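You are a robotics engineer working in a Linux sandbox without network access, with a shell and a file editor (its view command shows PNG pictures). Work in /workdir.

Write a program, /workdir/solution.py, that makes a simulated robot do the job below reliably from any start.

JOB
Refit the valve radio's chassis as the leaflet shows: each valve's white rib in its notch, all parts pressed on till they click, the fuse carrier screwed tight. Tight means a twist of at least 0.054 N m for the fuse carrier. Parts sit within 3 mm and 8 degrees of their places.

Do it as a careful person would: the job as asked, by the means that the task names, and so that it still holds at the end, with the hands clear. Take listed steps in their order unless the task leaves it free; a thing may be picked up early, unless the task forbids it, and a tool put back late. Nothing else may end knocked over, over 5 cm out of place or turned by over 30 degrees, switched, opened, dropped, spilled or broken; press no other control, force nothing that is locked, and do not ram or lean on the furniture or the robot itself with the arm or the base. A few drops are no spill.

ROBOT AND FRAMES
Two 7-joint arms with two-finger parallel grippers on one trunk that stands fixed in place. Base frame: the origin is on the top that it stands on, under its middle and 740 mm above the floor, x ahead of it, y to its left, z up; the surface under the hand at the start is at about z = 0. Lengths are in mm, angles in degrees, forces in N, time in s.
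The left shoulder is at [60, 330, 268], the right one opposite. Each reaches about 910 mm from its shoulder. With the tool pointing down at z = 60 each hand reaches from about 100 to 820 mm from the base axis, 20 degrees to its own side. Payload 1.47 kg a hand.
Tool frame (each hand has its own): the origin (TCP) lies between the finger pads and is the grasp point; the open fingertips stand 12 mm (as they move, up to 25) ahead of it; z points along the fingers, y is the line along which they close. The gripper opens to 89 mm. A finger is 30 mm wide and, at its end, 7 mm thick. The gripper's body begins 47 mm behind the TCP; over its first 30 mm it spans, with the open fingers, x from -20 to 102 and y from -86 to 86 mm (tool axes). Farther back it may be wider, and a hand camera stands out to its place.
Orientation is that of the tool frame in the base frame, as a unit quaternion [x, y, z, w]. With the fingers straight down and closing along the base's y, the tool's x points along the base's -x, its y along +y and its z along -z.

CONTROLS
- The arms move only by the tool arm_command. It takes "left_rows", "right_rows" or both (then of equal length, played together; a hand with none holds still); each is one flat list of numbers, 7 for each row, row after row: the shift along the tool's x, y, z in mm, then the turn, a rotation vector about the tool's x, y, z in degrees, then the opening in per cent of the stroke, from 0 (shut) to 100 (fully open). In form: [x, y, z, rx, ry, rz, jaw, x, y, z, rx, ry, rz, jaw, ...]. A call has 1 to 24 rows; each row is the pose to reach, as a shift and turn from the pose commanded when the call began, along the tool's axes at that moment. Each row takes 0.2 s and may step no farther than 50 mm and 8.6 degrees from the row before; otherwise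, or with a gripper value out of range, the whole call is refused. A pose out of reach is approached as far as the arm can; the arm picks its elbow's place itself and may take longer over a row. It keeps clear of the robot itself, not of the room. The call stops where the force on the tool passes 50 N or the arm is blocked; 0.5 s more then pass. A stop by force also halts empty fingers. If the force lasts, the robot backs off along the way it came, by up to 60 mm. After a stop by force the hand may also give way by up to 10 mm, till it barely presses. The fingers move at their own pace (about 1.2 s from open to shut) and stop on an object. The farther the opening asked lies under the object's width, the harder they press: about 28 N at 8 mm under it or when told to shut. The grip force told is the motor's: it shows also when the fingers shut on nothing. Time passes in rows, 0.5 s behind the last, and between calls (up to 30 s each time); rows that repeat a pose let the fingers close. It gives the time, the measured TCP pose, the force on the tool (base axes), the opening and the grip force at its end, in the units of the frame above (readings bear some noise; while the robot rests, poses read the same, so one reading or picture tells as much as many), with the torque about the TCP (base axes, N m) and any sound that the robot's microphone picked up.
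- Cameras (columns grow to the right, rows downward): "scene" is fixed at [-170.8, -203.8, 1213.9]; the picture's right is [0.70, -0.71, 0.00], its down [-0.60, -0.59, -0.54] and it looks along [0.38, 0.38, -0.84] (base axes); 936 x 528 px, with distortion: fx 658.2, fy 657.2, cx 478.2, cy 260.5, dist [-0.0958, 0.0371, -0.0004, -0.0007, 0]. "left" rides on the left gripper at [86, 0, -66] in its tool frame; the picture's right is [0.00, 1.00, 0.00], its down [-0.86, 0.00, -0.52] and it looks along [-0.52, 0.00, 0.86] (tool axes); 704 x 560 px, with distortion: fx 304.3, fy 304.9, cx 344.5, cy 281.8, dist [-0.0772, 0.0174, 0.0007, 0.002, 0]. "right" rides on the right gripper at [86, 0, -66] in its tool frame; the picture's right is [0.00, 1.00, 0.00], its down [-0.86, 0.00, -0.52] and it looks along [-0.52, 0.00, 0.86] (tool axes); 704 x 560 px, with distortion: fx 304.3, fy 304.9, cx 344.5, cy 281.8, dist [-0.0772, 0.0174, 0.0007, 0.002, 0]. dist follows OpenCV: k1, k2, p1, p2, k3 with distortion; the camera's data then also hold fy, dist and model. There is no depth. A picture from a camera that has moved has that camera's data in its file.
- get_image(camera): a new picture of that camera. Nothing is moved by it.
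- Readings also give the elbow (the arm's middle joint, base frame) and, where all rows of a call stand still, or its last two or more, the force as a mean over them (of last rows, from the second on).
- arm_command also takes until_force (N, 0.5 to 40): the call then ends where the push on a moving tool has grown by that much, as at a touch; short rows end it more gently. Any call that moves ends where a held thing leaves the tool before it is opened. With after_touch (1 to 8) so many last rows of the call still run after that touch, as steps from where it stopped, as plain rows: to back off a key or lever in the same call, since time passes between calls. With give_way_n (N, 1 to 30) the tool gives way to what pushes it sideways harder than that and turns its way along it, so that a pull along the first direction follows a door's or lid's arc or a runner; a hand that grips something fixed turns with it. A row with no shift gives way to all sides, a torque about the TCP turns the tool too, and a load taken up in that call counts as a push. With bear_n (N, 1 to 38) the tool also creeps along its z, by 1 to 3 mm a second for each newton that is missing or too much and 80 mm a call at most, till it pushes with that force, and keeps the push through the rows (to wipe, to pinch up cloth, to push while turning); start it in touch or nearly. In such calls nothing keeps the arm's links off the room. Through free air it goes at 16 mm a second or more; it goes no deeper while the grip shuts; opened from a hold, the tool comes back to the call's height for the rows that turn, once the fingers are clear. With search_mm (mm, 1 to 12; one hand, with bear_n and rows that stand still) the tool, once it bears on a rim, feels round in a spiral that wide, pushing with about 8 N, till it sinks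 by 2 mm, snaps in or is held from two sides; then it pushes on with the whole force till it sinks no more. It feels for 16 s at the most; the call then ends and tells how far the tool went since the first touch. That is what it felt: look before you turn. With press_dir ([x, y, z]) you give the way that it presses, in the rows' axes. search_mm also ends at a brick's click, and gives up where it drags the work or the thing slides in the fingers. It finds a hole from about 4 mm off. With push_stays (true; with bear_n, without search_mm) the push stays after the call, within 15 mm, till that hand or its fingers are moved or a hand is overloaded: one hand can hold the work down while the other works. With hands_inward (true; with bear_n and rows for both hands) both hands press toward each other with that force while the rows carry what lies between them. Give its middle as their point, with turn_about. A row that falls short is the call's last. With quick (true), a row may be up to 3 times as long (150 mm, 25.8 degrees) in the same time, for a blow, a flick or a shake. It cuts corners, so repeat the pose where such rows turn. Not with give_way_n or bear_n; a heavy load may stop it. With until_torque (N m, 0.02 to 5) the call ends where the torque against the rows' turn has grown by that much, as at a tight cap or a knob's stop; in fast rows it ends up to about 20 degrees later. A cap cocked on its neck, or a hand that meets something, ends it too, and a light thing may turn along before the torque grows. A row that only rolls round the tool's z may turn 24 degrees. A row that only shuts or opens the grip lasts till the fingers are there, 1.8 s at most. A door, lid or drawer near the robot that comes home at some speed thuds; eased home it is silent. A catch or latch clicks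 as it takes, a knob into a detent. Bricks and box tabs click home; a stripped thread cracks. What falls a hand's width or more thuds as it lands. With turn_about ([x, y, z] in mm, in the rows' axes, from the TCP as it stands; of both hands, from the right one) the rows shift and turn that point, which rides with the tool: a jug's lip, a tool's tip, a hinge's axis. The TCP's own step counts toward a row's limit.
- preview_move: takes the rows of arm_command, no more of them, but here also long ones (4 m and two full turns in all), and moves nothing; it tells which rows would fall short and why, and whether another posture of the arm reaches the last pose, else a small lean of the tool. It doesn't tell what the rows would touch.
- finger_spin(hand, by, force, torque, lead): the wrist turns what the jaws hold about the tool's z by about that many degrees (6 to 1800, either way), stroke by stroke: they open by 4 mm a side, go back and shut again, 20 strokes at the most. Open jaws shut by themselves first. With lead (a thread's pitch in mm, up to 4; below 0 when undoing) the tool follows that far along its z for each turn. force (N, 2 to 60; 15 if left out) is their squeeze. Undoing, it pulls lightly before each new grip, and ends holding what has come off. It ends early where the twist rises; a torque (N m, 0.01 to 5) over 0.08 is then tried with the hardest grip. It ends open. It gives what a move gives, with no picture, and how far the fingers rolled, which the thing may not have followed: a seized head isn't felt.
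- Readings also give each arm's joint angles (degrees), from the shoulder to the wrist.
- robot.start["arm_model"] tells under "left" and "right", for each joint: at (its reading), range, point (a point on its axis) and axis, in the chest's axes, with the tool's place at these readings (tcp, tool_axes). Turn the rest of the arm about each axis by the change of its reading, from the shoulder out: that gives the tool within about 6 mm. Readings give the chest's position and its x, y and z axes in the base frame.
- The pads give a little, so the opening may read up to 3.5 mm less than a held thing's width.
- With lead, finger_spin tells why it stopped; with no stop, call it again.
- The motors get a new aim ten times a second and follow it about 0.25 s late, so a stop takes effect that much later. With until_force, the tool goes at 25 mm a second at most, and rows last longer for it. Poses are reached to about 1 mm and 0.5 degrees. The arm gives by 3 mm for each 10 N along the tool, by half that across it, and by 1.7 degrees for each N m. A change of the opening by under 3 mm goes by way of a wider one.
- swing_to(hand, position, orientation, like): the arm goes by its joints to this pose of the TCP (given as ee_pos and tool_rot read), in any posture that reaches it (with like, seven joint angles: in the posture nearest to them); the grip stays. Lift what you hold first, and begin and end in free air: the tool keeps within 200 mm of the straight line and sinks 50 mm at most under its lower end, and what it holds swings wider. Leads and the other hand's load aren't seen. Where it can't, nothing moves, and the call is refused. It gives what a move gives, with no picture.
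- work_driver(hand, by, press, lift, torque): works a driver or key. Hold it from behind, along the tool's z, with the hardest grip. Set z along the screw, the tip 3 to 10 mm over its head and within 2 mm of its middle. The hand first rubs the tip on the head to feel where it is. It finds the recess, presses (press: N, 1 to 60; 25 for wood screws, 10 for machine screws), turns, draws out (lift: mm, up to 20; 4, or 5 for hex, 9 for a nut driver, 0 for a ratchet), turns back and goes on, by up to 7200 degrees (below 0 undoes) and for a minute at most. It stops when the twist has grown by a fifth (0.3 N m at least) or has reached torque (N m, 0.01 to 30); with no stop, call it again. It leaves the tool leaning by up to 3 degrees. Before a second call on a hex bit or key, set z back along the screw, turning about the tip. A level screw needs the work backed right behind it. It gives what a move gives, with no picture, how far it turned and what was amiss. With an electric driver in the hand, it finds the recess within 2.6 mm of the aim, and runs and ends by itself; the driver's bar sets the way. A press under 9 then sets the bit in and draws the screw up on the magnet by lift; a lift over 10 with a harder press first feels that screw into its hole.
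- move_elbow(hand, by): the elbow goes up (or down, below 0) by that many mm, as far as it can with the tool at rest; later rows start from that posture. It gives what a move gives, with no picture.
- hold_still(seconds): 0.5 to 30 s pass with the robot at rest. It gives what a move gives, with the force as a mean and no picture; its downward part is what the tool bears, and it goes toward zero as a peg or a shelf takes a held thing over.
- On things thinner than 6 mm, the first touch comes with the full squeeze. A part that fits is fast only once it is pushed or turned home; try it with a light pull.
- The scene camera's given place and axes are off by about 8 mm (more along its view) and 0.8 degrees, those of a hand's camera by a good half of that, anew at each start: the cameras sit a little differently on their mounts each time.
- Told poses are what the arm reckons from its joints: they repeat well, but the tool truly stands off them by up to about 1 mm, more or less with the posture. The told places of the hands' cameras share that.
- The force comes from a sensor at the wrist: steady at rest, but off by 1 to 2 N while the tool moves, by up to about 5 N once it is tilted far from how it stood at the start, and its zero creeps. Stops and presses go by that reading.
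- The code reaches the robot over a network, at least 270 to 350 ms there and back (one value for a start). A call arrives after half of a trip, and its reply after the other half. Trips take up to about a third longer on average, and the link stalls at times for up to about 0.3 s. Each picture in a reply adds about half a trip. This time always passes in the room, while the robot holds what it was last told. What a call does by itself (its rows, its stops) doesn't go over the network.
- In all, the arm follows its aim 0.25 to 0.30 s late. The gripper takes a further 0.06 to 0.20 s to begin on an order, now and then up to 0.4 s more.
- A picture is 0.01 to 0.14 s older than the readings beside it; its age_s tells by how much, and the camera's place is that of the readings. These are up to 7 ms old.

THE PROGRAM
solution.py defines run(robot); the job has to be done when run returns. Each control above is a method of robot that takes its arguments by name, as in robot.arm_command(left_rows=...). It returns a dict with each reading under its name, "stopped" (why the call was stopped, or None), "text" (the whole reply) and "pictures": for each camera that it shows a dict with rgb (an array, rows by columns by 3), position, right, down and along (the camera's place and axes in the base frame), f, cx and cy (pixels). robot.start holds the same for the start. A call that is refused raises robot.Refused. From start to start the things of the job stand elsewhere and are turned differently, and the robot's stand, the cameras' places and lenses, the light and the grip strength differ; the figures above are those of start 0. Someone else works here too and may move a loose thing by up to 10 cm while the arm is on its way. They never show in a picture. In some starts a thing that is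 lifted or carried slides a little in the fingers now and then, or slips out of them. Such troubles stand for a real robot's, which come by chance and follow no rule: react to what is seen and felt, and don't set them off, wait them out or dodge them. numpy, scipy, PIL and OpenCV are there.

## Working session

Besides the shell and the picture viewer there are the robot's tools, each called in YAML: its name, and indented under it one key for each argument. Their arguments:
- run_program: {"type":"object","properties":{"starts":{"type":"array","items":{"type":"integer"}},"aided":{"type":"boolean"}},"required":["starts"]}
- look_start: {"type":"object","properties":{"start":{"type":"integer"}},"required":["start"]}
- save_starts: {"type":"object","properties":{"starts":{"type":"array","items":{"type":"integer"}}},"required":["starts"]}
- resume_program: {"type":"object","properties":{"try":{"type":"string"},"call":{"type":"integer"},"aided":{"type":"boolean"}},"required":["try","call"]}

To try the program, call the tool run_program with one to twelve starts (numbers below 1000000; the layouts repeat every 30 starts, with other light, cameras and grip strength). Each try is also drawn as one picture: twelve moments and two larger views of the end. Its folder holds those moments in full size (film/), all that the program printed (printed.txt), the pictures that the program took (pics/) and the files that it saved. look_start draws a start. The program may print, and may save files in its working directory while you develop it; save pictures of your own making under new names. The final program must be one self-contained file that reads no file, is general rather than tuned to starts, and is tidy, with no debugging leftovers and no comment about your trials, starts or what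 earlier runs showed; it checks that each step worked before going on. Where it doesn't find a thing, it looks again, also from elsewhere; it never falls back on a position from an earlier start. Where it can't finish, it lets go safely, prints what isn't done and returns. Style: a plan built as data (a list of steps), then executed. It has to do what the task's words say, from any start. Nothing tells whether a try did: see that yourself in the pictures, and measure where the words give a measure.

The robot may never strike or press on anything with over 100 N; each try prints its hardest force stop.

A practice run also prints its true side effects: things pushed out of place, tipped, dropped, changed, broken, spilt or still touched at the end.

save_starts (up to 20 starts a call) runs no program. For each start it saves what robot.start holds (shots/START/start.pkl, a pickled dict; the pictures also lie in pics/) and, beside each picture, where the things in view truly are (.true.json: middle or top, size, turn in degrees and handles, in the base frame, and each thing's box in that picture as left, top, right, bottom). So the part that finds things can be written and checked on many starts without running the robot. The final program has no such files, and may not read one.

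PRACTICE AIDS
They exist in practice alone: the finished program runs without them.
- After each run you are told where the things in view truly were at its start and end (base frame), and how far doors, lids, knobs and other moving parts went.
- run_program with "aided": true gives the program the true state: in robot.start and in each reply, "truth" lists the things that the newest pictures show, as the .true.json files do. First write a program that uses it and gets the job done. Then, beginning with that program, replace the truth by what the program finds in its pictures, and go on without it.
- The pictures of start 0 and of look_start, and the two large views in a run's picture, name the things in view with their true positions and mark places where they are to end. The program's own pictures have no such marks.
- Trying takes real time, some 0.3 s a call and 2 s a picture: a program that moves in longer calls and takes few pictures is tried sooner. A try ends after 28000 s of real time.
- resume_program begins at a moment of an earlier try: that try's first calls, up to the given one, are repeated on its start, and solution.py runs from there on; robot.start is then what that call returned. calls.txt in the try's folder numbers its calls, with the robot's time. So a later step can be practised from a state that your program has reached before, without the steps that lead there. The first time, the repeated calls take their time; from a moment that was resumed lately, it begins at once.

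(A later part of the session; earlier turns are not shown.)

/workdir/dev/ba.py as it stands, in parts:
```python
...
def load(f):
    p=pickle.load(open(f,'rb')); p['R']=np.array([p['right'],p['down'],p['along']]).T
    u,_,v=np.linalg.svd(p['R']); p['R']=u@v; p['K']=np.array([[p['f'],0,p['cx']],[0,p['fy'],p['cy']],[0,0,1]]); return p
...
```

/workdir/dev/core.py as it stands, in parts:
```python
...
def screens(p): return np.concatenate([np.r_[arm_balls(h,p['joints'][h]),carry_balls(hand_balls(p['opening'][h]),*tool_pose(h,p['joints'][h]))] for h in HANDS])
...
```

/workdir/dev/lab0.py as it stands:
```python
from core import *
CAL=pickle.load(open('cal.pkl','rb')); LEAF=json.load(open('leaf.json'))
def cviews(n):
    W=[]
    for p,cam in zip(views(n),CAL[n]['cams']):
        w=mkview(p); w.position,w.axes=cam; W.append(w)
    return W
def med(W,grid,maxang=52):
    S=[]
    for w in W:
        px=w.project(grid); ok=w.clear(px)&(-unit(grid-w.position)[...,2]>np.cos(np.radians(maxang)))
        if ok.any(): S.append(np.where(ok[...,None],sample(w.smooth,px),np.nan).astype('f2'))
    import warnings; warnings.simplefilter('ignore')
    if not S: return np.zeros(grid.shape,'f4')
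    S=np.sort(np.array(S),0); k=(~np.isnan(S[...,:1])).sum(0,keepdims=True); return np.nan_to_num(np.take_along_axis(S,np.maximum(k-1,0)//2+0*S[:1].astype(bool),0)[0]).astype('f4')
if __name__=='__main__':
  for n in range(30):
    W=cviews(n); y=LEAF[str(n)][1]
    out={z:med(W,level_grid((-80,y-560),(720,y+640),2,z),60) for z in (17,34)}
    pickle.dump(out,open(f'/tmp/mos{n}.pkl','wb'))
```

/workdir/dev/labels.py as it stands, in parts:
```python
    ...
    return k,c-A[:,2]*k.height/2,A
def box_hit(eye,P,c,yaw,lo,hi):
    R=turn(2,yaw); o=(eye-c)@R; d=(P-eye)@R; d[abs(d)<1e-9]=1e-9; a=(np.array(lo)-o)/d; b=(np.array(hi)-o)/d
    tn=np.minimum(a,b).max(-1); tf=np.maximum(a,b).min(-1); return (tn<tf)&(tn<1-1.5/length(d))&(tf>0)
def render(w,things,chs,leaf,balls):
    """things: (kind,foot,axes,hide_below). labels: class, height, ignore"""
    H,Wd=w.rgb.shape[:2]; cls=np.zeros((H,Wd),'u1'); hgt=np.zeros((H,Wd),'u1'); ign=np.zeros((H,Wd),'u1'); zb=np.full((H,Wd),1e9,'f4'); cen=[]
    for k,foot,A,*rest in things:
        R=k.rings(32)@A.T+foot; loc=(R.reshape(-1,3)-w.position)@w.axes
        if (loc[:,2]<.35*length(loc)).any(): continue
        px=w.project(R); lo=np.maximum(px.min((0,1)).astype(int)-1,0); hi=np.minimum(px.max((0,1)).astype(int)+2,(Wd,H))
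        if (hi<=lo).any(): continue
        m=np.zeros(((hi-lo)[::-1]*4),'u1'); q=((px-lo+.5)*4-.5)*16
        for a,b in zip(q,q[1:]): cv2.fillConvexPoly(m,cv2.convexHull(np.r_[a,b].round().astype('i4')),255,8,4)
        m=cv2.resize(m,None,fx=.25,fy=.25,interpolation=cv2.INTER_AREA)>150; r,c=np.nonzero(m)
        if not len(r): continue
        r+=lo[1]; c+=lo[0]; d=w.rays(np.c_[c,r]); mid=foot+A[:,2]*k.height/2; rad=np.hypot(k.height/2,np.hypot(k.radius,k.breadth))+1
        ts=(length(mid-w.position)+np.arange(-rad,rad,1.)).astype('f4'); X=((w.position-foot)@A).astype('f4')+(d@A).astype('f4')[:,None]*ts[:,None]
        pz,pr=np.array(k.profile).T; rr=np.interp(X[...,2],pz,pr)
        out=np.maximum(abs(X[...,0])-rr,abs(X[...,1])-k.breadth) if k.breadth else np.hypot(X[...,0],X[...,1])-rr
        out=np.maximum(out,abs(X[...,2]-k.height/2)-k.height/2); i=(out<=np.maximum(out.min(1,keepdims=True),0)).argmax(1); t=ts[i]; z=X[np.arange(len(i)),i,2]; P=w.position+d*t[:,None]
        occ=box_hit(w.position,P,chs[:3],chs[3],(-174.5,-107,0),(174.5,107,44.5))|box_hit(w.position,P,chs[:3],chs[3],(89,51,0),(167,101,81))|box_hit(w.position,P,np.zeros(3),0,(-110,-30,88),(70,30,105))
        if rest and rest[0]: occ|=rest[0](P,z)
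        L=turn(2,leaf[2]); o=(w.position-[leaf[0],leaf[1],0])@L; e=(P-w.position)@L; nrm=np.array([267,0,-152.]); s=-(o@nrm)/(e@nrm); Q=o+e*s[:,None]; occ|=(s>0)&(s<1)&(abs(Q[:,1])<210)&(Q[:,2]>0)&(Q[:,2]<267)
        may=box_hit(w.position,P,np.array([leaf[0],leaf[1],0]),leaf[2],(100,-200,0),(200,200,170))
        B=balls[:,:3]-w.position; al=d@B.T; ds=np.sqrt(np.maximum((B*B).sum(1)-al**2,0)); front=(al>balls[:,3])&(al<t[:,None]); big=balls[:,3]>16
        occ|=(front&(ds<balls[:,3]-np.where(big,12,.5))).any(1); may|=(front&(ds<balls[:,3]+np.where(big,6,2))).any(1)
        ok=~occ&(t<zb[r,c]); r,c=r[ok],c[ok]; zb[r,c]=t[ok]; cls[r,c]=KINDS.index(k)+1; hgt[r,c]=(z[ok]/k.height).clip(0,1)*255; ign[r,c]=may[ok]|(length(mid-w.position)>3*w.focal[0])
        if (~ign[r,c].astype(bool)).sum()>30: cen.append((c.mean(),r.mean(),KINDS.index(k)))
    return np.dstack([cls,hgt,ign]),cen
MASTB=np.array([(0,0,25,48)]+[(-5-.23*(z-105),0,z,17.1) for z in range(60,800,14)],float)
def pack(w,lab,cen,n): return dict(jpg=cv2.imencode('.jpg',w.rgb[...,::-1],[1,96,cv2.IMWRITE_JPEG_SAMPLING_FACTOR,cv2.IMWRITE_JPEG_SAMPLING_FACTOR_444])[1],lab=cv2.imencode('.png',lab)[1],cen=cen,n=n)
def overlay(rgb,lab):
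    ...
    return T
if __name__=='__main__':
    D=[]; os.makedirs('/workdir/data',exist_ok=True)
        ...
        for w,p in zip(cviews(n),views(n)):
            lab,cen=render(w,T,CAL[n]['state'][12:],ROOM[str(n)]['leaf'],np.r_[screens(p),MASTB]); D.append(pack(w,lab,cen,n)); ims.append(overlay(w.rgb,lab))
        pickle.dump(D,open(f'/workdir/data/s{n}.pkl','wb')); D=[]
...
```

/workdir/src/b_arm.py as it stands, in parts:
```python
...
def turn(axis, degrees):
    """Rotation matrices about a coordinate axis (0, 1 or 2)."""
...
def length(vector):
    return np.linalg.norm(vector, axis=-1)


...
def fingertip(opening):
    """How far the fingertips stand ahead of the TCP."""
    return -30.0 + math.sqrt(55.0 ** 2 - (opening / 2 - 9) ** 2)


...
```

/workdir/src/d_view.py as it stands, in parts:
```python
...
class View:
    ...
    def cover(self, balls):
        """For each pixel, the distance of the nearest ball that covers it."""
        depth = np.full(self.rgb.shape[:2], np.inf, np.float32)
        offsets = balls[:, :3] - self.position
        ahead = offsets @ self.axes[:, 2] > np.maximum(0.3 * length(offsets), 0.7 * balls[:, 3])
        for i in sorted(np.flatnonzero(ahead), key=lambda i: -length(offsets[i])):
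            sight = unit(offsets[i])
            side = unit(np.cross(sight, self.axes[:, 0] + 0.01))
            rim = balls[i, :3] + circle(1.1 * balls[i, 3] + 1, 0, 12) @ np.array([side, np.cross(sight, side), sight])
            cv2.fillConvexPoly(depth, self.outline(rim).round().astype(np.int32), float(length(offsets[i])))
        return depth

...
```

View /workdir/pics/t.png

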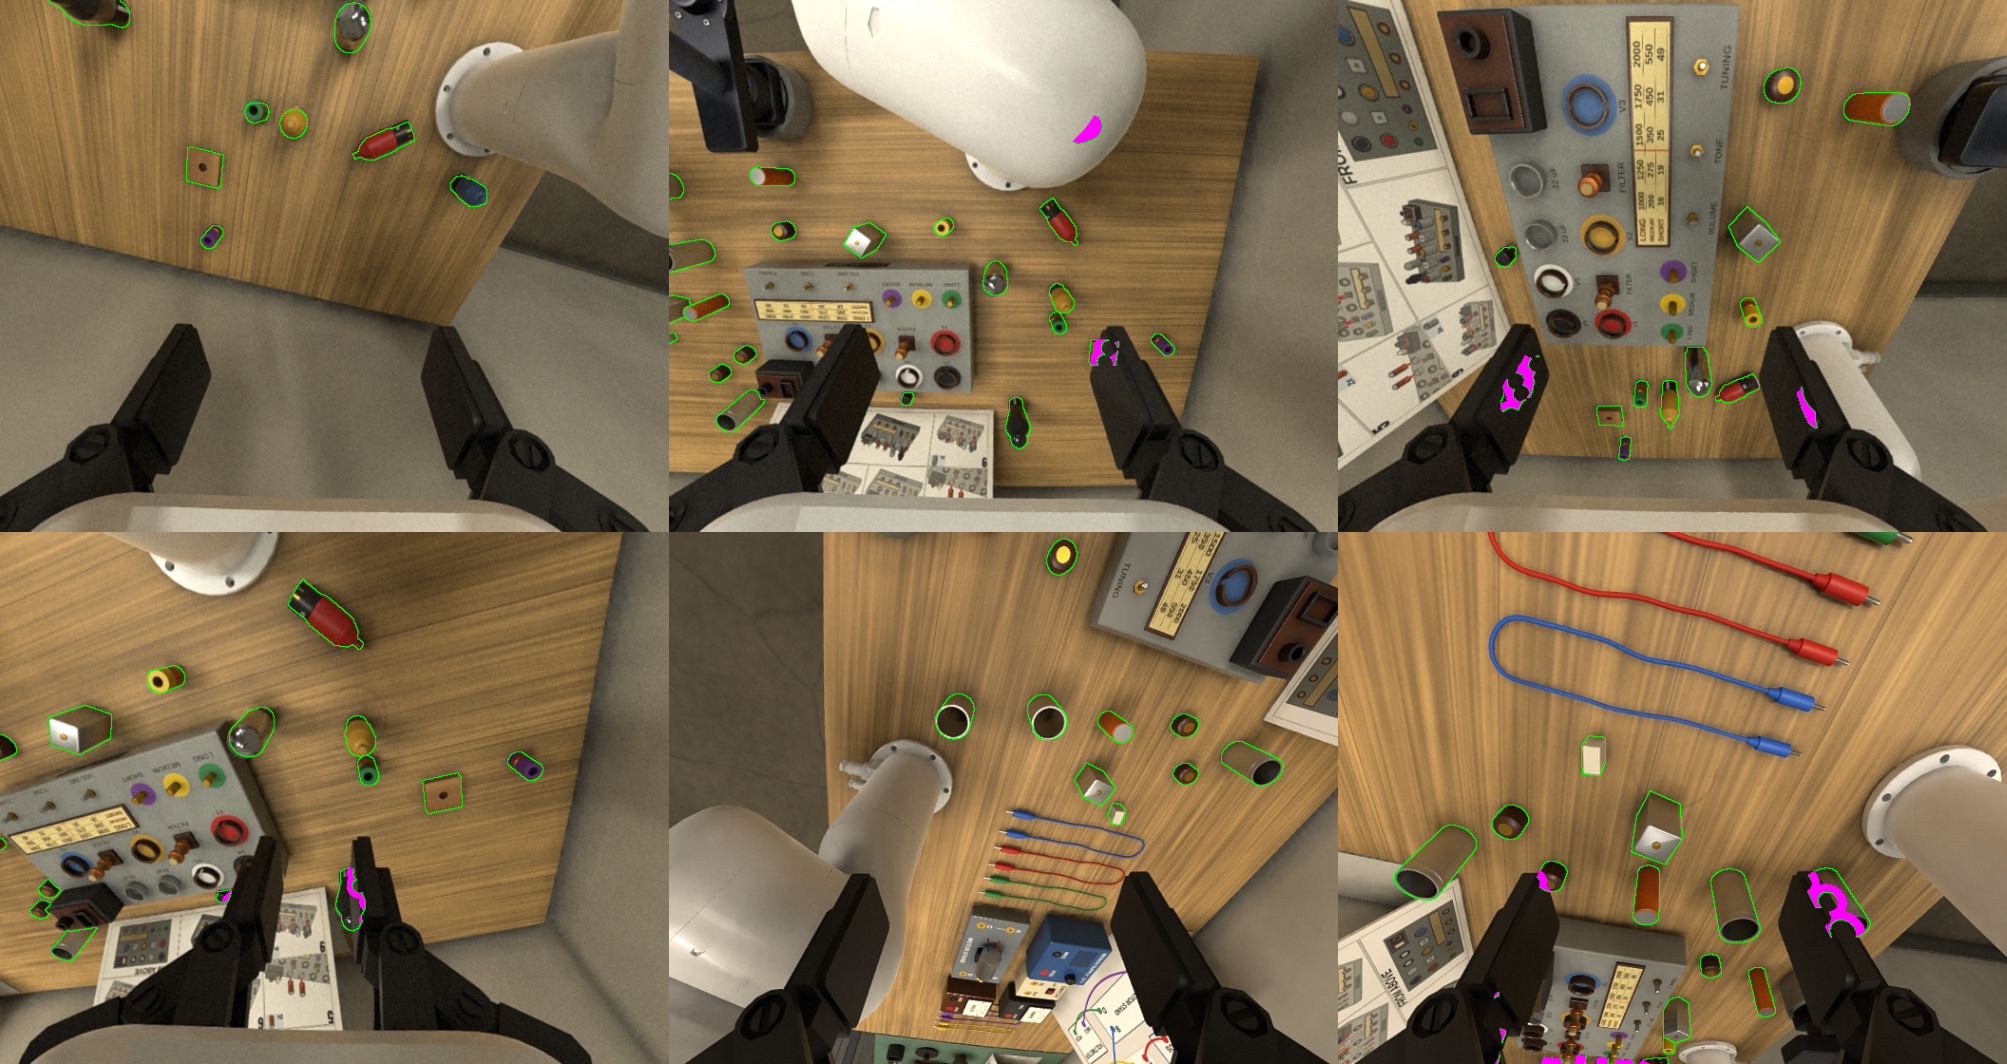

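```bash
cd /workdir; sed -i 's/circle(1.1 \* balls\[i, 3\] + 1, 0, 12)/circle(1.05 * balls[i, 3] + 3, 0, 12)/' src/d_view.py
python3 - <<'E'
s=open('dev/labels.py').read()
s=s.replace("def box_hit(eye,P,c,yaw,lo,hi):\n    R=turn(2,yaw);","def box_hit(eye,P,c,yaw,lo,hi):\n    R=turn(2,yaw) if np.isscalar(yaw) else yaw;")
s=s.replace("def render(w,things,chs,leaf,balls):","def render(w,things,chs,leaf,balls,tool):")
s=s.replace("        ok=~occ&","""        if tool:
            tp,tA,op=tool; tip=fingertip(op)
            for sg in (1,-1):
                F=tA*[1,sg,1]; occ|=box_hit(w.position,P,tp,F,(-14.3,op/2+.5,tip-50),(14.3,op/2+7,tip-.7)); may|=box_hit(w.position,P,tp,F,(-15.7,op/2+.5,tip-50),(15.7,op/2+14,tip+.7))
        ok=~occ&""")
s=s.replace("np.r_[screens(p),MASTB])","np.r_[label_balls(p),MASTB],(*p['tcp'],p['opening'][p['hand']]))")
s=s.replace("def pack(","def label_balls(p):\n    B=screens(p); own=length(B[:,:3]-p['tcp'][0])<70\n    return B[~(own&(B[:,3]<5))]\ndef pack(")
open('dev/labels.py','w').write(s)
E
cd dev; export OPENBLAS_NUM_THREADS=1; (python3 labels.py $(seq 0 14) & python3 labels.py $(seq 15 29); wait); du -sh ../data
cat > net.py <<'E'
import numpy as np, cv2, pickle, glob, sys, time, os
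from scipy.linalg.blas import sgemm
cv2.setNumThreads(1)
C=[16,24,32,32]; NOUT=17
# name: (taps, cin, cout)
SPEC={'stem':(1,48,16),'e1':(9,16,16),'d2':(1,64,24),'e2':(9,24,24),'d3':(1,96,32),'e3':(9,32,32),'d4':(1,128,32),'e4':(9,32,32),'f4':(9,32,32),
      'u3':(1,32,32),'g3':(9,32,32),'u2':(1,32,24),'g2':(9,24,24),'u1':(1,24,16),'g1':(9,16,16),'out':(1,16,NOUT)}
def init(rng):
    P={}
    for k,(t,a,b) in SPEC.items():
        P[k]=(rng.normal(size=(t,a,b))*np.sqrt((2 if t==1 and k[0]!='u' else .5)/(t*a))).astype('f4'); P[k+'b']=np.zeros(b,'f4')
    P['out']*=.2; P['outb'][0]=4; return P
def acc(c,a,b): sgemm(1.,b.T,a.T,1.,c.T,overwrite_c=1)
class Net:
    def __init__(s,P): s.P=P; s.G={k:np.zeros_like(v) for k,v in P.items()}
    def lin(s,k,x):
        W=s.P[k][0]; X=x.reshape(-1,x.shape[-1]); y=X@W; y+=s.P[k+'b']
        def back(g,need=True):
            g=g.reshape(-1,g.shape[-1]); s.G[k][0]+=X.T@g; s.G[k+'b']+=np.ones(len(g),'f4')@g
            return (g@W.T).reshape(x.shape) if need else None
        return y.reshape(x.shape[:-1]+(-1,)),back
    def res(s,k,x,d=1):
        """x + conv(relu(x))"""
        H,Wd,c=x.shape; Wp=Wd+2*d; xp=np.zeros((H+2*d+1,Wp,c),'f4'); np.maximum(x,0,out=xp[d:d+H,d:d+Wd]); X=xp.reshape(-1,c); M=H*Wp; W=s.P[k]
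        offs=[i*d*Wp+j*d for i in range(3) for j in range(3)]; y=np.empty((M,c),'f4'); y[:]=s.P[k+'b']
        for t,o in enumerate(offs): acc(y,X[o:o+M],W[t])
        def back(g):
            gp=np.zeros((H,Wp,c),'f4'); gp[:,:Wd]=g; gp=gp.reshape(-1,c); dX=np.zeros_like(X); s.G[k+'b']+=np.ones(M,'f4')@gp; Wt=np.ascontiguousarray(W.transpose(0,2,1))
            for t,o in enumerate(offs): s.G[k][t]+=X[o:o+M].T@gp; acc(dX[o:o+M],gp,Wt[t])
            r=dX.reshape(xp.shape)[d:d+H,d:d+Wd]*(x>0); r+=g; return r
        return x+y.reshape(H,Wp,c)[:,:Wd],back
    def run(s,x):
        H,W,_=x.shape; xp=np.pad(x,((1,1),(1,1),(0,0)),'edge'); col=np.lib.stride_tricks.sliding_window_view(xp,(4,4,3))[::2,::2,0].reshape(H//2,W//2,48)
        a,b0=s.lin('stem',col); a1,b1=s.res('e1',a); T=[]; skips=[a1]; a=a1
        for l in '234':
            h,w,c=a.shape; m=a>0; z=(a*m).reshape(h//2,2,w//2,2,c).transpose(0,2,1,3,4).reshape(h//2,w//2,4*c)
            z,bd=s.lin('d'+l,z); a,be=s.res('e'+l,z); T.append((m,bd,be)); skips.append(a)
        a,bf=s.res('f4',a,2); U=[]
        for l in '321':
            m=a>0; z,bu=s.lin('u'+l,a*m); sk=skips[int(l)-1]; h,w,c=z.shape
            z=(sk.reshape(h,2,w,2,c)+z[:,None,:,None]).reshape(sk.shape); a,bg=s.res('g'+l,z); U.append((m,bu,bg))
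        mo=a>0; y,bo=s.lin('out',a*mo)
        def back(g):
            g=bo(g)*mo; gs=[]
            for m,bu,bg in U[::-1]:
                g=bg(g); gs.append(g); g=bu(g[::2,::2]+g[1::2,::2]+g[::2,1::2]+g[1::2,1::2])*m
            g=bf(g)
            for (m,bd,be),gk in zip(T[::-1],gs[::-1]):
                g=bd(be(g)); h,w,c=g.shape; g=g.reshape(h,w,2,2,c//4).transpose(0,2,1,3,4).reshape(m.shape)*m; g+=gk
            b0(b1(g),False)
        return y,back
MIX=np.array([[.6,1.8,1.5],[.6,0,-3.],[.6,-1.8,1.5]],'f4')
def prep(rgb): return (np.log(rgb.astype('f4')+12)-np.array([4.7,4.5,4.2],'f4'))@MIX
def crops(d,rng,n,S=160):
    im=cv2.imdecode(d['jpg'],1)[...,::-1].astype('f4'); lab=cv2.imdecode(d['lab'],1); lab[...,2]=1-lab[...,2]; H,W=im.shape[:2]
    for _ in range(n):
        if d['cen'] and rng.random()<.72:
            cen=np.array(d['cen']); w=np.array([1,1,1,1,1.5,1.5,.8,1,1.2,1.5,1.2,1.7,1.2,.8,.7])[cen[:,2].astype(int)]*(cen[:,3] if cen.shape[1]>3 else 1); c=cen[rng.choice(len(cen),p=w/w.sum()),:2]+rng.uniform(-45,45,2)
        else: c=rng.uniform((50,50),(W-50,H-50))
        c=c.clip(55,(W-55,H-55)); sc=np.exp(rng.uniform(-.25,.3)); an=rng.uniform(0,6.284); A=sc*np.array([[np.cos(an),-np.sin(an)],[np.sin(an),np.cos(an)]])@np.diag([rng.choice((-1,1)),np.exp(rng.normal(0,.04))])
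        x=cv2.warpAffine(im,np.c_[A,c-A@[(S-1)/2]*1 if 0 else c-A@np.full(2,(S-1)/2)],(S,S),flags=cv2.INTER_LINEAR|cv2.WARP_INVERSE_MAP,borderMode=cv2.BORDER_REPLICATE)
        y=cv2.warpAffine(lab,np.c_[2*A,c-A@np.full(2,(S-2)/2)],(S//2,S//2),flags=cv2.INTER_NEAREST|cv2.WARP_INVERSE_MAP)
        r=rng.random()
        if r<.25: x=cv2.GaussianBlur(x,(0,0),rng.uniform(.4,1.1))
        elif r<.55: x=(x+rng.uniform(.3,1.2)*(x-cv2.GaussianBlur(x,(0,0),1))).clip(0,255)
        g=x@np.full((3,1),1/3,'f4'); x=(g+(x-g)*np.float32(np.exp(rng.normal(0,.1)))).clip(0,255)
        x=100*(x/100)**np.float32(np.exp(rng.normal(0,.08)))*np.exp(rng.normal(0,.2)+rng.normal(0,.05,3)).astype('f4')
        x+=rng.standard_normal((S,S,1),dtype='f4')*np.float32(rng.uniform(0,4))
        yield prep(x.clip(0,255)),y
def loss(y,t):
    z=y[...,:16]; z=np.exp(z-z.max(-1,keepdims=True)); p=z/(z@np.ones((16,1),'f4')); c=t[...,0].astype(int); ok=t[...,2].astype('f4'); fg=c>0
    w=ok*(1+2*cv2.dilate(fg.astype('u1'),np.ones((7,7)))).astype('f4'); pt=np.take_along_axis(p,c[...,None],-1); np.put_along_axis(p,c[...,None],pt-1,-1)
    g=np.empty_like(y); g[...,:16]=p*w[...,None]; e=y[...,16]-(t[...,1]/np.float32(127.5)-1); m=ok*fg; g[...,16]=(e*4).clip(-1,1)*m*1.5
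    return g/np.float32(c.size),np.array([(-np.log(pt[...,0]+1e-9)*w).mean(),(abs(e)*m).sum(),m.sum(),((pt[...,0]<.5)*m).sum(),((pt[...,0]<.5)*ok*~fg).sum()])
def ortho(G):
    X=G/(np.linalg.norm(G)+1e-12); tr=X.shape[0]>X.shape[1]; X=X.T if tr else X
    for _ in range(5): A=X@X.T; X=3.4445*X+(-4.775*A+2.0315*A@A)@X
    return X.T if tr else X
if __name__=='__main__':
    out,steps,lr0=sys.argv[1],int(sys.argv[2]),float(sys.argv[3]); rng=np.random.default_rng(int(time.time()))
    P=pickle.load(open(sys.argv[4],'rb')) if len(sys.argv)>4 else init(rng); N=Net(P)
    hold=set(eval(os.environ.get('HOLD','[]'))); D=[d for f in glob.glob('/workdir/data/*.pkl') for d in pickle.load(open(f,'rb')) if d['n']%30 not in hold]
    pw=np.array([d.get('w',1.) for d in D]); pw/=pw.sum(); print(len(D),sum(v.size for v in P.values()),flush=True)
    M={k:np.zeros_like(v) for k,v in P.items()}; V={k:np.zeros_like(v) for k,v in P.items()}; pool=[]; st=0; t0=time.time()
    for it in range(1,steps+1):
        lr=lr0*min(1,it/100,(steps-it+1)/(.6*steps)+.01)
        while len(pool)<150: pool+=list(crops(D[rng.choice(len(D),p=pw)],rng,4))
        for _ in range(8):
            x,t=pool.pop(rng.integers(len(pool))); y,back=N.run(x); g,l=loss(y,t); back(g); st=st+l
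        for k in P:
            g=N.G[k]; M[k]=.93*M[k]+.07*g
            if k in SPEC and k!='out':
                u=(.93*M[k]+.07*g).reshape(-1,g.shape[-1]); P[k]*=np.float32(1-lr*.02); P[k]-=np.float32(lr)*ortho(u).reshape(g.shape)
            else: V[k]=.99*V[k]+.01*g*g; P[k]-=np.float32(lr*.3)*M[k]/(np.sqrt(V[k]/(1-.99**it))+1e-7)
            g[:]=0
        if it%250==0 or it==30:
            print(it,round(time.time()-t0),'loss %.4f h %.3f miss %.3f fp %.3f'%(st[0]/2000,st[1]/st[2]/2,st[3]/st[2],st[4]/st[2]),flush=True); st=0; pickle.dump(P,open(out,'wb'))
    pickle.dump(P,open(out,'wb'))
E
python3 - <<'E'
import sys; sys.path.insert(0,'.')
from net import *
rng=np.random.default_rng(0); P=init(rng); N=Net(P); d=pickle.load(open('../data/s1.pkl','rb'))[5]; x,t=next(crops(d,rng,1))
y,back=N.run(x); g=rng.normal(size=y.shape).astype('f4'); back(g)
for k in ('stem','e1','d3','f4','u2','g1','e2b'):
    v=rng.normal(size=P[k].shape).astype('f4'); e=1e-3*.1; P[k]+=e*v; a=(N.run(x)[0].astype('f8')*g).sum(); P[k]-=2*e*v; b=(N.run(x)[0].astype('f8')*g).sum(); P[k]+=e*v; print(k,(a-b)/2/e,(N.G[k]*v).sum())
E
HOLD='[3,13,23]' timeout 60 python3 net.py /tmp/w.pkl 30 0.01
```

```text
127M	../data
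stem -465.4929481105796 -451.56796
e1 -2391.1151425565436 -2422.41
d3 -65.84329097307773 -58.31166
f4 -99.2314403566752 -96.06062
u2 478.35293297453063 476.80908
g1 1043.6029141339986 1043.0
e2b -91.5419563742148 -92.08026
682 64161
30 4 loss 0.1634 h 0.295 miss 1.000 fp 0.001
```

```bash
cd /workdir/dev; OPENBLAS_NUM_THREADS=1 HOLD='[3,13,23]' nohup python3 net.py /workdir/dev/w1.pkl 10000 0.02 > /tmp/train1.log 2>&1 &
cd /workdir; cat dev/mock0.py; cat dev/e4.py | head -70; python3 - <<'E'
import pickle,cv2
L=pickle.load(open('dev/leaf.pkl','rb')); im=L[8] if isinstance(L,(list,dict)) else L
print(type(L), type(im), getattr(im,'shape',None))
E
```

```text
import pickle,json,glob,os,time,sys,numpy as np
src=open('solution.py').read(); exec(src)
class Mock:
    class Refused(Exception): pass
    def __init__(s,n):
        s.start=pickle.load(open(f'/workdir/shots/{n}/start.pkl','rb')); s.start['truth']=json.load(open(glob.glob(f'/workdir/shots/{n}/pics/*scene.true.json')[0]))['things']; s.q={h:np.array(s.start[h+'_joint angles']) for h in HANDS}; s.t=0; s.ns=0
    def rep(s):
        r={'text':'','stopped':None,'time':s.t}
        for h in HANDS:
            p,R=tool_pose(h,s.q[h]); r.update({h+'_ee_pos':p,h+'_tool_rot':Rotation.from_matrix(R).as_quat(),h+'_joint angles':s.q[h],h+'_opening':88})
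        return r
    def swing_to(s,hand,position,orientation,like): s.t+=swing_time(s.q[hand],np.array(like)); s.q[hand]=np.array(like); s.ns+=1; return s.rep()
    def arm_command(s,**k): s.t+=1.5; return s.rep()
    def get_image(s,camera): return {'pictures':{camera:{'rgb':np.zeros((2,2,3),'u1')}}}
for n in range(30):
    os.makedirs(f'/tmp/start{n}',exist_ok=True); os.chdir(f'/tmp/start{n}'); t=time.time(); m=Mock(n); run(m); print(n,m.ns,round(time.time()-t,1))
import os,time,re
LOG=open('log.txt','w')
def log(*a): print(*a,file=LOG,flush=True)
class Spy:
    def __init__(s,r): s.r=r; s.start=r.start; s.Refused=r.Refused; s.calls=[]
    def __getattr__(s,n):
        def f(**kw):
            try: o=getattr(s.r,n)(**kw)
            except s.r.Refused as e: log('REFUSED',n,e); raise
            if n!='get_image':
                s.calls.append((n,kw,{k:v for k,v in o.items() if k not in('pictures','truth')})); pickle.dump(s.calls,open('calls.pkl','wb'))
                h=kw.get('hand') or ('left' if 'left_rows' in kw else 'right')
                ex=[l for l in o['text'].split('\n') if not re.match(r'(time|left_|right_|chest|head pan|(left|right) joints allow)',l)]
                if n=='preview_move': log(n,o['text'])
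                else: log(len(s.calls),n[:5],{k:v for k,v in kw.items() if not k.endswith('rows') and k not in('position','orientation','like','hand')},h[0],o['time'],o[h+'_ee_pos'],'F',o[h+'_wrist_force'],'M',o[h+'_moment'],'o',o[h+'_opening'],o[h+'_finger_force'],o['stopped'] or '',' | '.join(ex))
            return o
        return f
def best(b,h,p,R):
    Q=ik(h,np.array(p,float),R,np.arange(-172,173,2.)).reshape(-1,7)
    Q=Q[((Q>LOW+3)&(Q<HIGH-3)).all(1)]
    if not len(Q): return None
    P,_=fk(h,Q); c=-P[:,3,2]+.3*abs(Q[:,2])+.3*abs(Q[:,4])+2*np.maximum(0,P[:,3,1]-420)
    return Q[c.argmin()]
def swing(b,h,p,R):
    q=best(b,h,p,R)
    if q is None: log('no ik',p); return False
    q0=np.array(b.last[h+'_joint angles']); t0=b.last['time']
    try: b.last=b.r.swing_to(hand=h,position=[float(x) for x in p],orientation=Rot.from_matrix(R).as_quat().tolist(),like=q.tolist())
    except b.r.Refused: log('   want',q.round()); return False
    b.cmd[h]=(np.array(p,float),R); log('   dt %.1f'%(b.last['time']-t0),'from',q0.round(),'want',q.round(),'got',np.round(b.last[h+'_joint angles'])); return True
def C(u,v,z): return np.array([340+v,100-u,z*1.])
def pct(w): return max(0,min(100,w/.89))
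def pick(b,h,name,xy,z,yaw,w):
    log('== pick',name); R=rz(yaw)@DOWN
    swing(b,h,[*xy,170],R); b.go(h,[*xy,140],R,jaw=pct(w+16),hold=2); b.shot(h,name+'_pre')
    b.go(h,[*xy,z+15],R); b.go(h,[*xy,z],R,step=8,hold=1); b.go(h,[*xy,z],R,jaw=pct(w-12)); b.go(h,[*xy,190],R)
def put(b,h,name,t,z_touch,z_seat,yaw,w,search=False,off=(0,0),release=True):
    log('== put',name,off); R=rz(yaw)@DOWN; x,y=t[0]+off[0],t[1]+off[1]
    swing(b,h,[x,y,max(190,z_touch+40)],R); b.go(h,[x,y,z_touch+10],R,hold=2); b.shot(h,name+'_over')
    b.go(h,[x,y,z_seat-3],R,step=5,until_force=4); b.cmd[h]=b.pose(h)
    z=b.pose(h)[0][2]; log('   touch',z,'expect',z_touch,'seat',z_seat)
    still=[0,0,0,0,0,0,b.jaw[h]]
    if z>z_seat+5:
        b.last=b.r.arm_command(**{h+'_rows':still*3},bear_n=12,search_mm=3)
    for f in (8,14,20,28):
        b.last=b.r.arm_command(**{h+'_rows':still*6},bear_n=f)
        if 'click' in b.last['text']: break
    b.cmd[h]=b.pose(h)
    if release: let(b,h,name,w)
def let(b,h,name,w):
    p,R=b.pose(h); b.cmd[h]=(p,R); b.go(h,p,R,jaw=pct(w+12)); b.go(h,p+[0,0,60],R,hold=2); b.shot(h,name+'_done'); b.go(h,[p[0],p[1],220],R)
def run(robot):
    n=int(re.findall(r'start(\d+)',os.getcwd())[-1]); b=B(Spy(robot))
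    if n==8:
        swing(b,'left',[300,400,400],rz(-60)@DOWN); h='right'
        pick(b,h,'knob',(284,-232),27.5,0,26); put(b,h,'knob',C(133,-80,0),87.5,75,0,26)
        pick(b,h,'knob2',(398.6,-186.5),27.5,90,26); put(b,h,'knob2',C(69,-80,0),87.5,75,0,26,off=(1.5,0))
        pick(b,h,'link',(200,-83),36,-73+90,14); put(b,h,'link',C(109,76,0),126,118,0,14)
        pick(b,h,'cap',(437,-117),58,0,25); put(b,h,'cap',C(45,75,0),115,103,0,25)
        pick(b,h,'filter',(334,-128),52,-30,31); put(b,h,'filter',C(45,12,0),137,97,0,31)
    if n==38:
        swing(b,'right',[350,-450,400],rz(30)@DOWN); h='left'
        pick(b,h,'coil',(292,494),42,-80,21); put(b,h,'coil',C(-148,-62,0),105,87,-30,21)
        pick(b,h,'fuse',(468,408),39,-135,19); put(b,h,'fuse',C(146,76,0),134,124,90,19,release=False)
        for i in range(4):
            b.last=b.r.finger_spin(hand=h,by=360,force=15,torque=.07,lead=1.)
            if 'twist' in b.last['text'] and i>1: break
        let(b,h,'fuse',19)
        pick(b,h,'red',(293,430),66,174+90-360,29); put(b,h,'red',C(-135,12,0),121,111,0,29)
        pick(b,h,'silver',(381,337),84,80+90,33); put(b,h,'silver',C(-72,75,0),139,129,0,33,off=(0,1.5))
<class 'tuple'> <class 'tuple'> None
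```

```bash
cd /workdir; grep -h -v "^$" runs/007_start8/log.txt | cut -c1-220 | sed -n 1,75p
```

```text
1 swing {} l 5.7 [299.5, 400.1, 400.1] F [0.0, -0.1, 0.0] M [0.02, -0.02, 0.0] o 88.8 0.0  
   dt 5.7 from [  60.  -19.  -21.  115.   -7.   83. -138.] want [-16. -41.  -0. 123.  -0.  98. 104.] got [-17. -42.   0. 124.   0.  98. 103.]
== pick knob
2 swing {} r 7.8 [283.6, -232.4, 169.5] F [0.0, 0.1, 0.1] M [-0.02, 0.01, 0.0] o 88.8 0.1  
   dt 2.1 from [  79.  -34.  -48.  127.  -25.   78. -138.] want [  24.  -45.   -1.  163.   -0.   61. -156.] got [  26.  -45.   -2.  164.   -2.   61. -155.]
3 arm_c {} r 9.8 [284.3, -232.2, 140.0] F [0.1, 0.0, 0.0] M [0.01, 0.01, 0.01] o 42.1 0.1  
4 arm_c {} r 11.8 [284.3, -232.3, 42.9] F [-0.2, 0.0, 0.2] M [-0.01, -0.03, 0.0] o 42.1 0.0  
5 arm_c {} r 13.3 [283.6, -232.6, 27.5] F [-0.2, -0.1, 0.0] M [0.01, -0.02, 0.0] o 42.1 0.1  
6 arm_c {} r 14.7 [283.6, -232.6, 27.5] F [0.0, -0.1, 0.3] M [0.02, 0.01, 0.0] o 28.1 20.3  
7 arm_c {} r 16.6 [283.5, -232.4, 189.3] F [-0.1, -0.2, 0.0] M [0.03, -0.02, -0.01] o 28.1 21.4  
== put knob (0, 0)
8 swing {} r 18.4 [259.8, -32.4, 190.1] F [0.1, -0.1, 0.1] M [0.01, 0.01, 0.01] o 28.1 20.2  
   dt 1.8 from [  26.  -46.   -3.  161.   -2.   65. -155.] want [  56.  -19.    0.  143.    0.   56. -124.] got [  56.  -19.   -0.  143.   -0.   56. -124.]
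9 arm_c {} r 20.2 [259.7, -33.2, 97.3] F [0.1, 0.1, 0.2] M [-0.02, 0.02, 0.0] o 28.1 20.5  
10 arm_c {'until_force': 4} r 22.5 [260.3, -32.5, 85.4] F [-0.3, -0.1, 0.7] M [-0.03, 0.01, 0.01] o 28.1 21.1 stopped in row 5 (right hand): the force on the tool changed by as much as was asked; the commanded pose now l
   touch 85.4 expect 87.5 seat 75
11 arm_c {'bear_n': 12, 'search_mm': 3} r 25.7 [259.7, -33.2, 75.1] F [0.1, 1.1, 1.0] M [0.02, 0.02, -0.01] o 28.1 21.4 stopped in row 3 (right hand): it sank and bears again, or is held from two sides; the commanded pos
12 arm_c {'bear_n': 8} r 27.8 [259.7, -33.1, 75.1] F [-2.0, -2.6, 8.2] M [-0.02, 0.05, -0.01] o 28.1 20.4  
13 arm_c {'bear_n': 14} r 29.9 [259.7, -33.1, 74.9] F [-3.3, -4.5, 13.4] M [-0.11, 0.09, -0.02] o 28.1 20.7  
14 arm_c {'bear_n': 20} r 31.9 [260.1, -33.0, 72.8] F [-5.7, -7.2, 20.9] M [-0.25, 0.13, -0.03] o 28.1 21.0  
15 arm_c {'bear_n': 28} r 34.0 [260.1, -33.0, 72.5] F [-7.4, -10.0, 27.7] M [-0.32, 0.17, -0.02] o 28.1 21.1  
16 arm_c {} r 35.7 [260.1, -33.2, 72.4] F [0.1, 0.1, 0.2] M [-0.02, 0.01, 0.01] o 38.0 0.1  
17 arm_c {} r 37.5 [259.0, -33.0, 121.5] F [-0.1, 0.2, 0.1] M [-0.03, -0.01, -0.01] o 38.0 0.1  
18 arm_c {} r 39.4 [260.6, -33.5, 219.2] F [-0.1, 0.0, 0.0] M [0.02, -0.02, 0.01] o 38.0 0.1  
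== pick knob2
19 swing {} r 45.1 [399.1, -187.1, 170.5] F [0.0, 0.1, 0.0] M [-0.02, 0.0, 0.0] o 38.0 0.0  
   dt 5.7 from [  55.  -21.    1.  140.    0.   61. -124.] want [ 19. -15.   4. 143.   1.  52. 112.] got [ 17. -15.   6. 143.   2.  52. 111.]
20 arm_c {} r 46.6 [398.3, -186.4, 140.1] F [0.0, 0.3, 0.1] M [-0.04, -0.01, 0.0] o 42.1 0.1  
21 arm_c {} r 48.5 [399.0, -185.7, 42.6] F [0.1, 0.2, 0.1] M [-0.03, 0.02, 0.0] o 42.1 0.0  
22 arm_c {} r 50.0 [398.5, -187.1, 27.5] F [0.1, 0.2, 0.1] M [-0.03, 0.02, 0.0] o 42.1 0.0  
23 arm_c {} r 51.4 [398.6, -187.0, 27.7] F [-0.1, 0.1, 0.4] M [0.0, 0.0, 0.0] o 27.6 20.9  
24 arm_c {} r 53.3 [398.1, -186.9, 190.5] F [0.0, 0.0, -0.5] M [0.01, 0.0, 0.01] o 27.6 21.5  
== put knob2 (1.5, 0)
25 swing {} r 58.9 [261.4, 30.7, 189.9] F [0.1, 0.0, -0.2] M [0.01, 0.02, 0.0] o 27.6 21.0  
   dt 5.6 from [ 19. -17.   4. 141.   2.  56. 112.] want [  55.   -8.    6.  132.    1.   56. -120.] got [  55.   -8.    6.  132.    1.   56. -120.]
26 arm_c {} r 60.8 [261.6, 30.9, 97.3] F [0.2, 0.2, 0.0] M [-0.03, 0.03, 0.0] o 27.6 20.8  
27 arm_c {'until_force': 4} r 63.0 [261.6, 31.5, 87.7] F [0.0, 0.2, 0.5] M [-0.04, 0.0, 0.0] o 27.6 20.8 stopped in row 4 (right hand): the force on the tool changed by as much as was asked; the commanded pose now lies o
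   touch 87.7 expect 87.5 seat 75
28 arm_c {'bear_n': 12, 'search_mm': 3} r 69.3 [256.0, 31.1, 75.3] F [0.3, 0.9, 0.4] M [-0.02, 0.03, 0.04] o 27.6 20.8 stopped in row 3 (right hand): it sank and bears again, or is held from two sides; the commanded pose
29 arm_c {'bear_n': 8} r 71.4 [256.0, 31.1, 75.3] F [-1.8, -2.9, 7.6] M [-0.02, 0.01, 0.02] o 27.6 21.1  
30 arm_c {'bear_n': 14} r 73.6 [256.1, 31.2, 75.2] F [-3.5, -5.7, 14.5] M [-0.15, 0.04, 0.01] o 27.6 20.8  
31 arm_c {'bear_n': 20} r 75.6 [256.5, 31.2, 73.4] F [-4.6, -7.5, 19.1] M [-0.2, 0.04, 0.01] o 27.6 20.5  
32 arm_c {'bear_n': 28} r 77.7 [256.7, 31.1, 72.6] F [-6.9, -11.6, 28.4] M [-0.29, 0.09, 0.0] o 27.6 21.0  
33 arm_c {} r 79.5 [256.7, 31.0, 72.6] F [0.1, 0.3, 0.1] M [-0.06, 0.03, 0.0] o 37.5 0.1  
34 arm_c {} r 81.2 [256.0, 30.8, 120.6] F [0.2, 0.3, -0.2] M [-0.03, 0.03, 0.0] o 37.5 0.0  
35 arm_c {} r 83.2 [256.8, 31.2, 220.3] F [0.1, 0.0, 0.1] M [-0.01, 0.01, 0.01] o 37.5 0.0  
== pick link
36 swing {} r 84.9 [199.7, -83.2, 170.2] F [0.0, 0.2, -0.1] M [-0.02, 0.01, 0.0] o 37.5 0.0  
   dt 1.7 from [  53.  -11.    8.  130.    1.   61. -120.] want [  61.  -34.   -1.  157.   -1.   57. -136.] got [  62.  -34.   -1.  158.   -1.   57. -136.]
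37 arm_c {} r 86.4 [199.8, -83.7, 140.0] F [0.2, 0.4, -0.1] M [-0.05, 0.03, 0.0] o 29.7 0.0  
38 arm_c {} r 88.4 [199.9, -82.9, 50.7] F [-0.1, 0.2, 0.0] M [-0.02, -0.02, -0.01] o 29.7 0.1  
39 arm_c {} r 89.9 [200.0, -83.1, 36.1] F [0.2, 0.4, 0.0] M [-0.04, 0.04, 0.0] o 29.7 0.1  
40 arm_c {} r 91.3 [199.8, -83.2, 35.9] F [0.3, 0.3, 0.0] M [-0.04, 0.04, 0.0] o 14.0 20.8  
41 arm_c {} r 93.0 [199.6, -83.4, 189.9] F [0.2, 0.3, -0.1] M [-0.04, 0.04, 0.0] o 14.0 20.5  
== put link (0, 0)
42 swing {} r 95.7 [415.3, -9.0, 189.7] F [0.0, 0.3, -0.1] M [-0.04, 0.01, 0.01] o 14.0 21.1  
   dt 2.7 from [  62.  -36.   -1.  155.   -1.   61. -136.] want [  43.    4.   -1.  119.    0.   57. -138.] got [  44.    4.   -2.  119.    0.   57. -138.]
43 arm_c {} r 98.2 [416.1, -9.0, 136.2] F [0.1, 0.2, -0.2] M [-0.03, 0.01, 0.0] o 14.0 20.9  
44 arm_c {'until_force': 4} r 100.7 [415.7, -9.0, 119.3] F [0.7, 0.9, -0.9] M [-0.03, 0.02, 0.01] o 14.0 21.0 stopped in row 5 (right hand): the force on the tool changed by as much as was asked; the commanded pose now l
   touch 119.3 expect 126 seat 118
45 arm_c {'bear_n': 8} r 102.8 [415.7, -8.9, 119.3] F [-3.3, -2.9, 8.1] M [-0.1, 0.14, 0.0] o 14.0 20.8  
46 arm_c {'bear_n': 14} r 104.8 [415.7, -8.9, 119.3] F [-5.9, -5.2, 13.8] M [-0.12, 0.14, -0.02] o 14.0 20.6  
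47 arm_c {'bear_n': 20} r 106.9 [415.7, -8.9, 119.2] F [-8.3, -7.2, 19.6] M [-0.21, 0.19, 0.01] o 14.0 20.8  
48 arm_c {'bear_n': 28} r 109.0 [417.3, -8.9, 115.2] F [-10.4, -9.7, 28.8] M [-0.25, 0.26, 0.01] o 14.0 21.2  
49 arm_c {} r 111.4 [417.3, -9.4, 116.0] F [0.1, 0.2, 0.0] M [-0.02, 0.02, 0.0] o 26.0 0.1  heard: pop
50 arm_c {} r 113.0 [416.2, -8.6, 160.9] F [0.1, 0.3, -0.2] M [-0.02, 0.01, 0.0] o 26.0 0.1  
51 arm_c {} r 114.8 [416.8, -9.4, 219.2] F [0.1, 0.2, -0.4] M [-0.04, 0.03, 0.0] o 26.0 0.0  
== pick cap
52 swing {} r 117.0 [437.0, -116.6, 170.2] F [0.1, 0.4, -0.2] M [-0.05, 0.01, 0.0] o 26.0 0.1  
   dt 2.2 from [  42.    2.   -0.  116.    0.   62. -138.] want [  40.   -3.  -11.  130.   -1.   53. -150.] got [  36.   -3.   -6.  130.   -0.   53. -150.]
53 arm_c {} r 118.4 [437.1, -116.6, 140.2] F [0.0, 0.3, 0.1] M [-0.04, 0.0, 0.01] o 41.2 0.0  
54 arm_c {} r 120.4 [436.8, -116.2, 73.3] F [0.1, 0.5, 0.0] M [-0.07, 0.02, -0.01] o 41.2 0.1  
55 arm_c {} r 122.7 [436.7, -117.6, 58.1] F [0.1, 0.4, -0.1] M [-0.05, 0.01, 0.0] o 41.2 0.1  
56 arm_c {} r 124.2 [436.8, -117.5, 58.2] F [0.2, 0.2, 0.0] M [-0.03, 0.02, -0.01] o 24.8 20.6  
57 arm_c {} r 126.0 [436.7, -117.1, 190.5] F [0.0, 0.3, -0.5] M [-0.03, 0.01, 0.0] o 24.8 20.4  
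```

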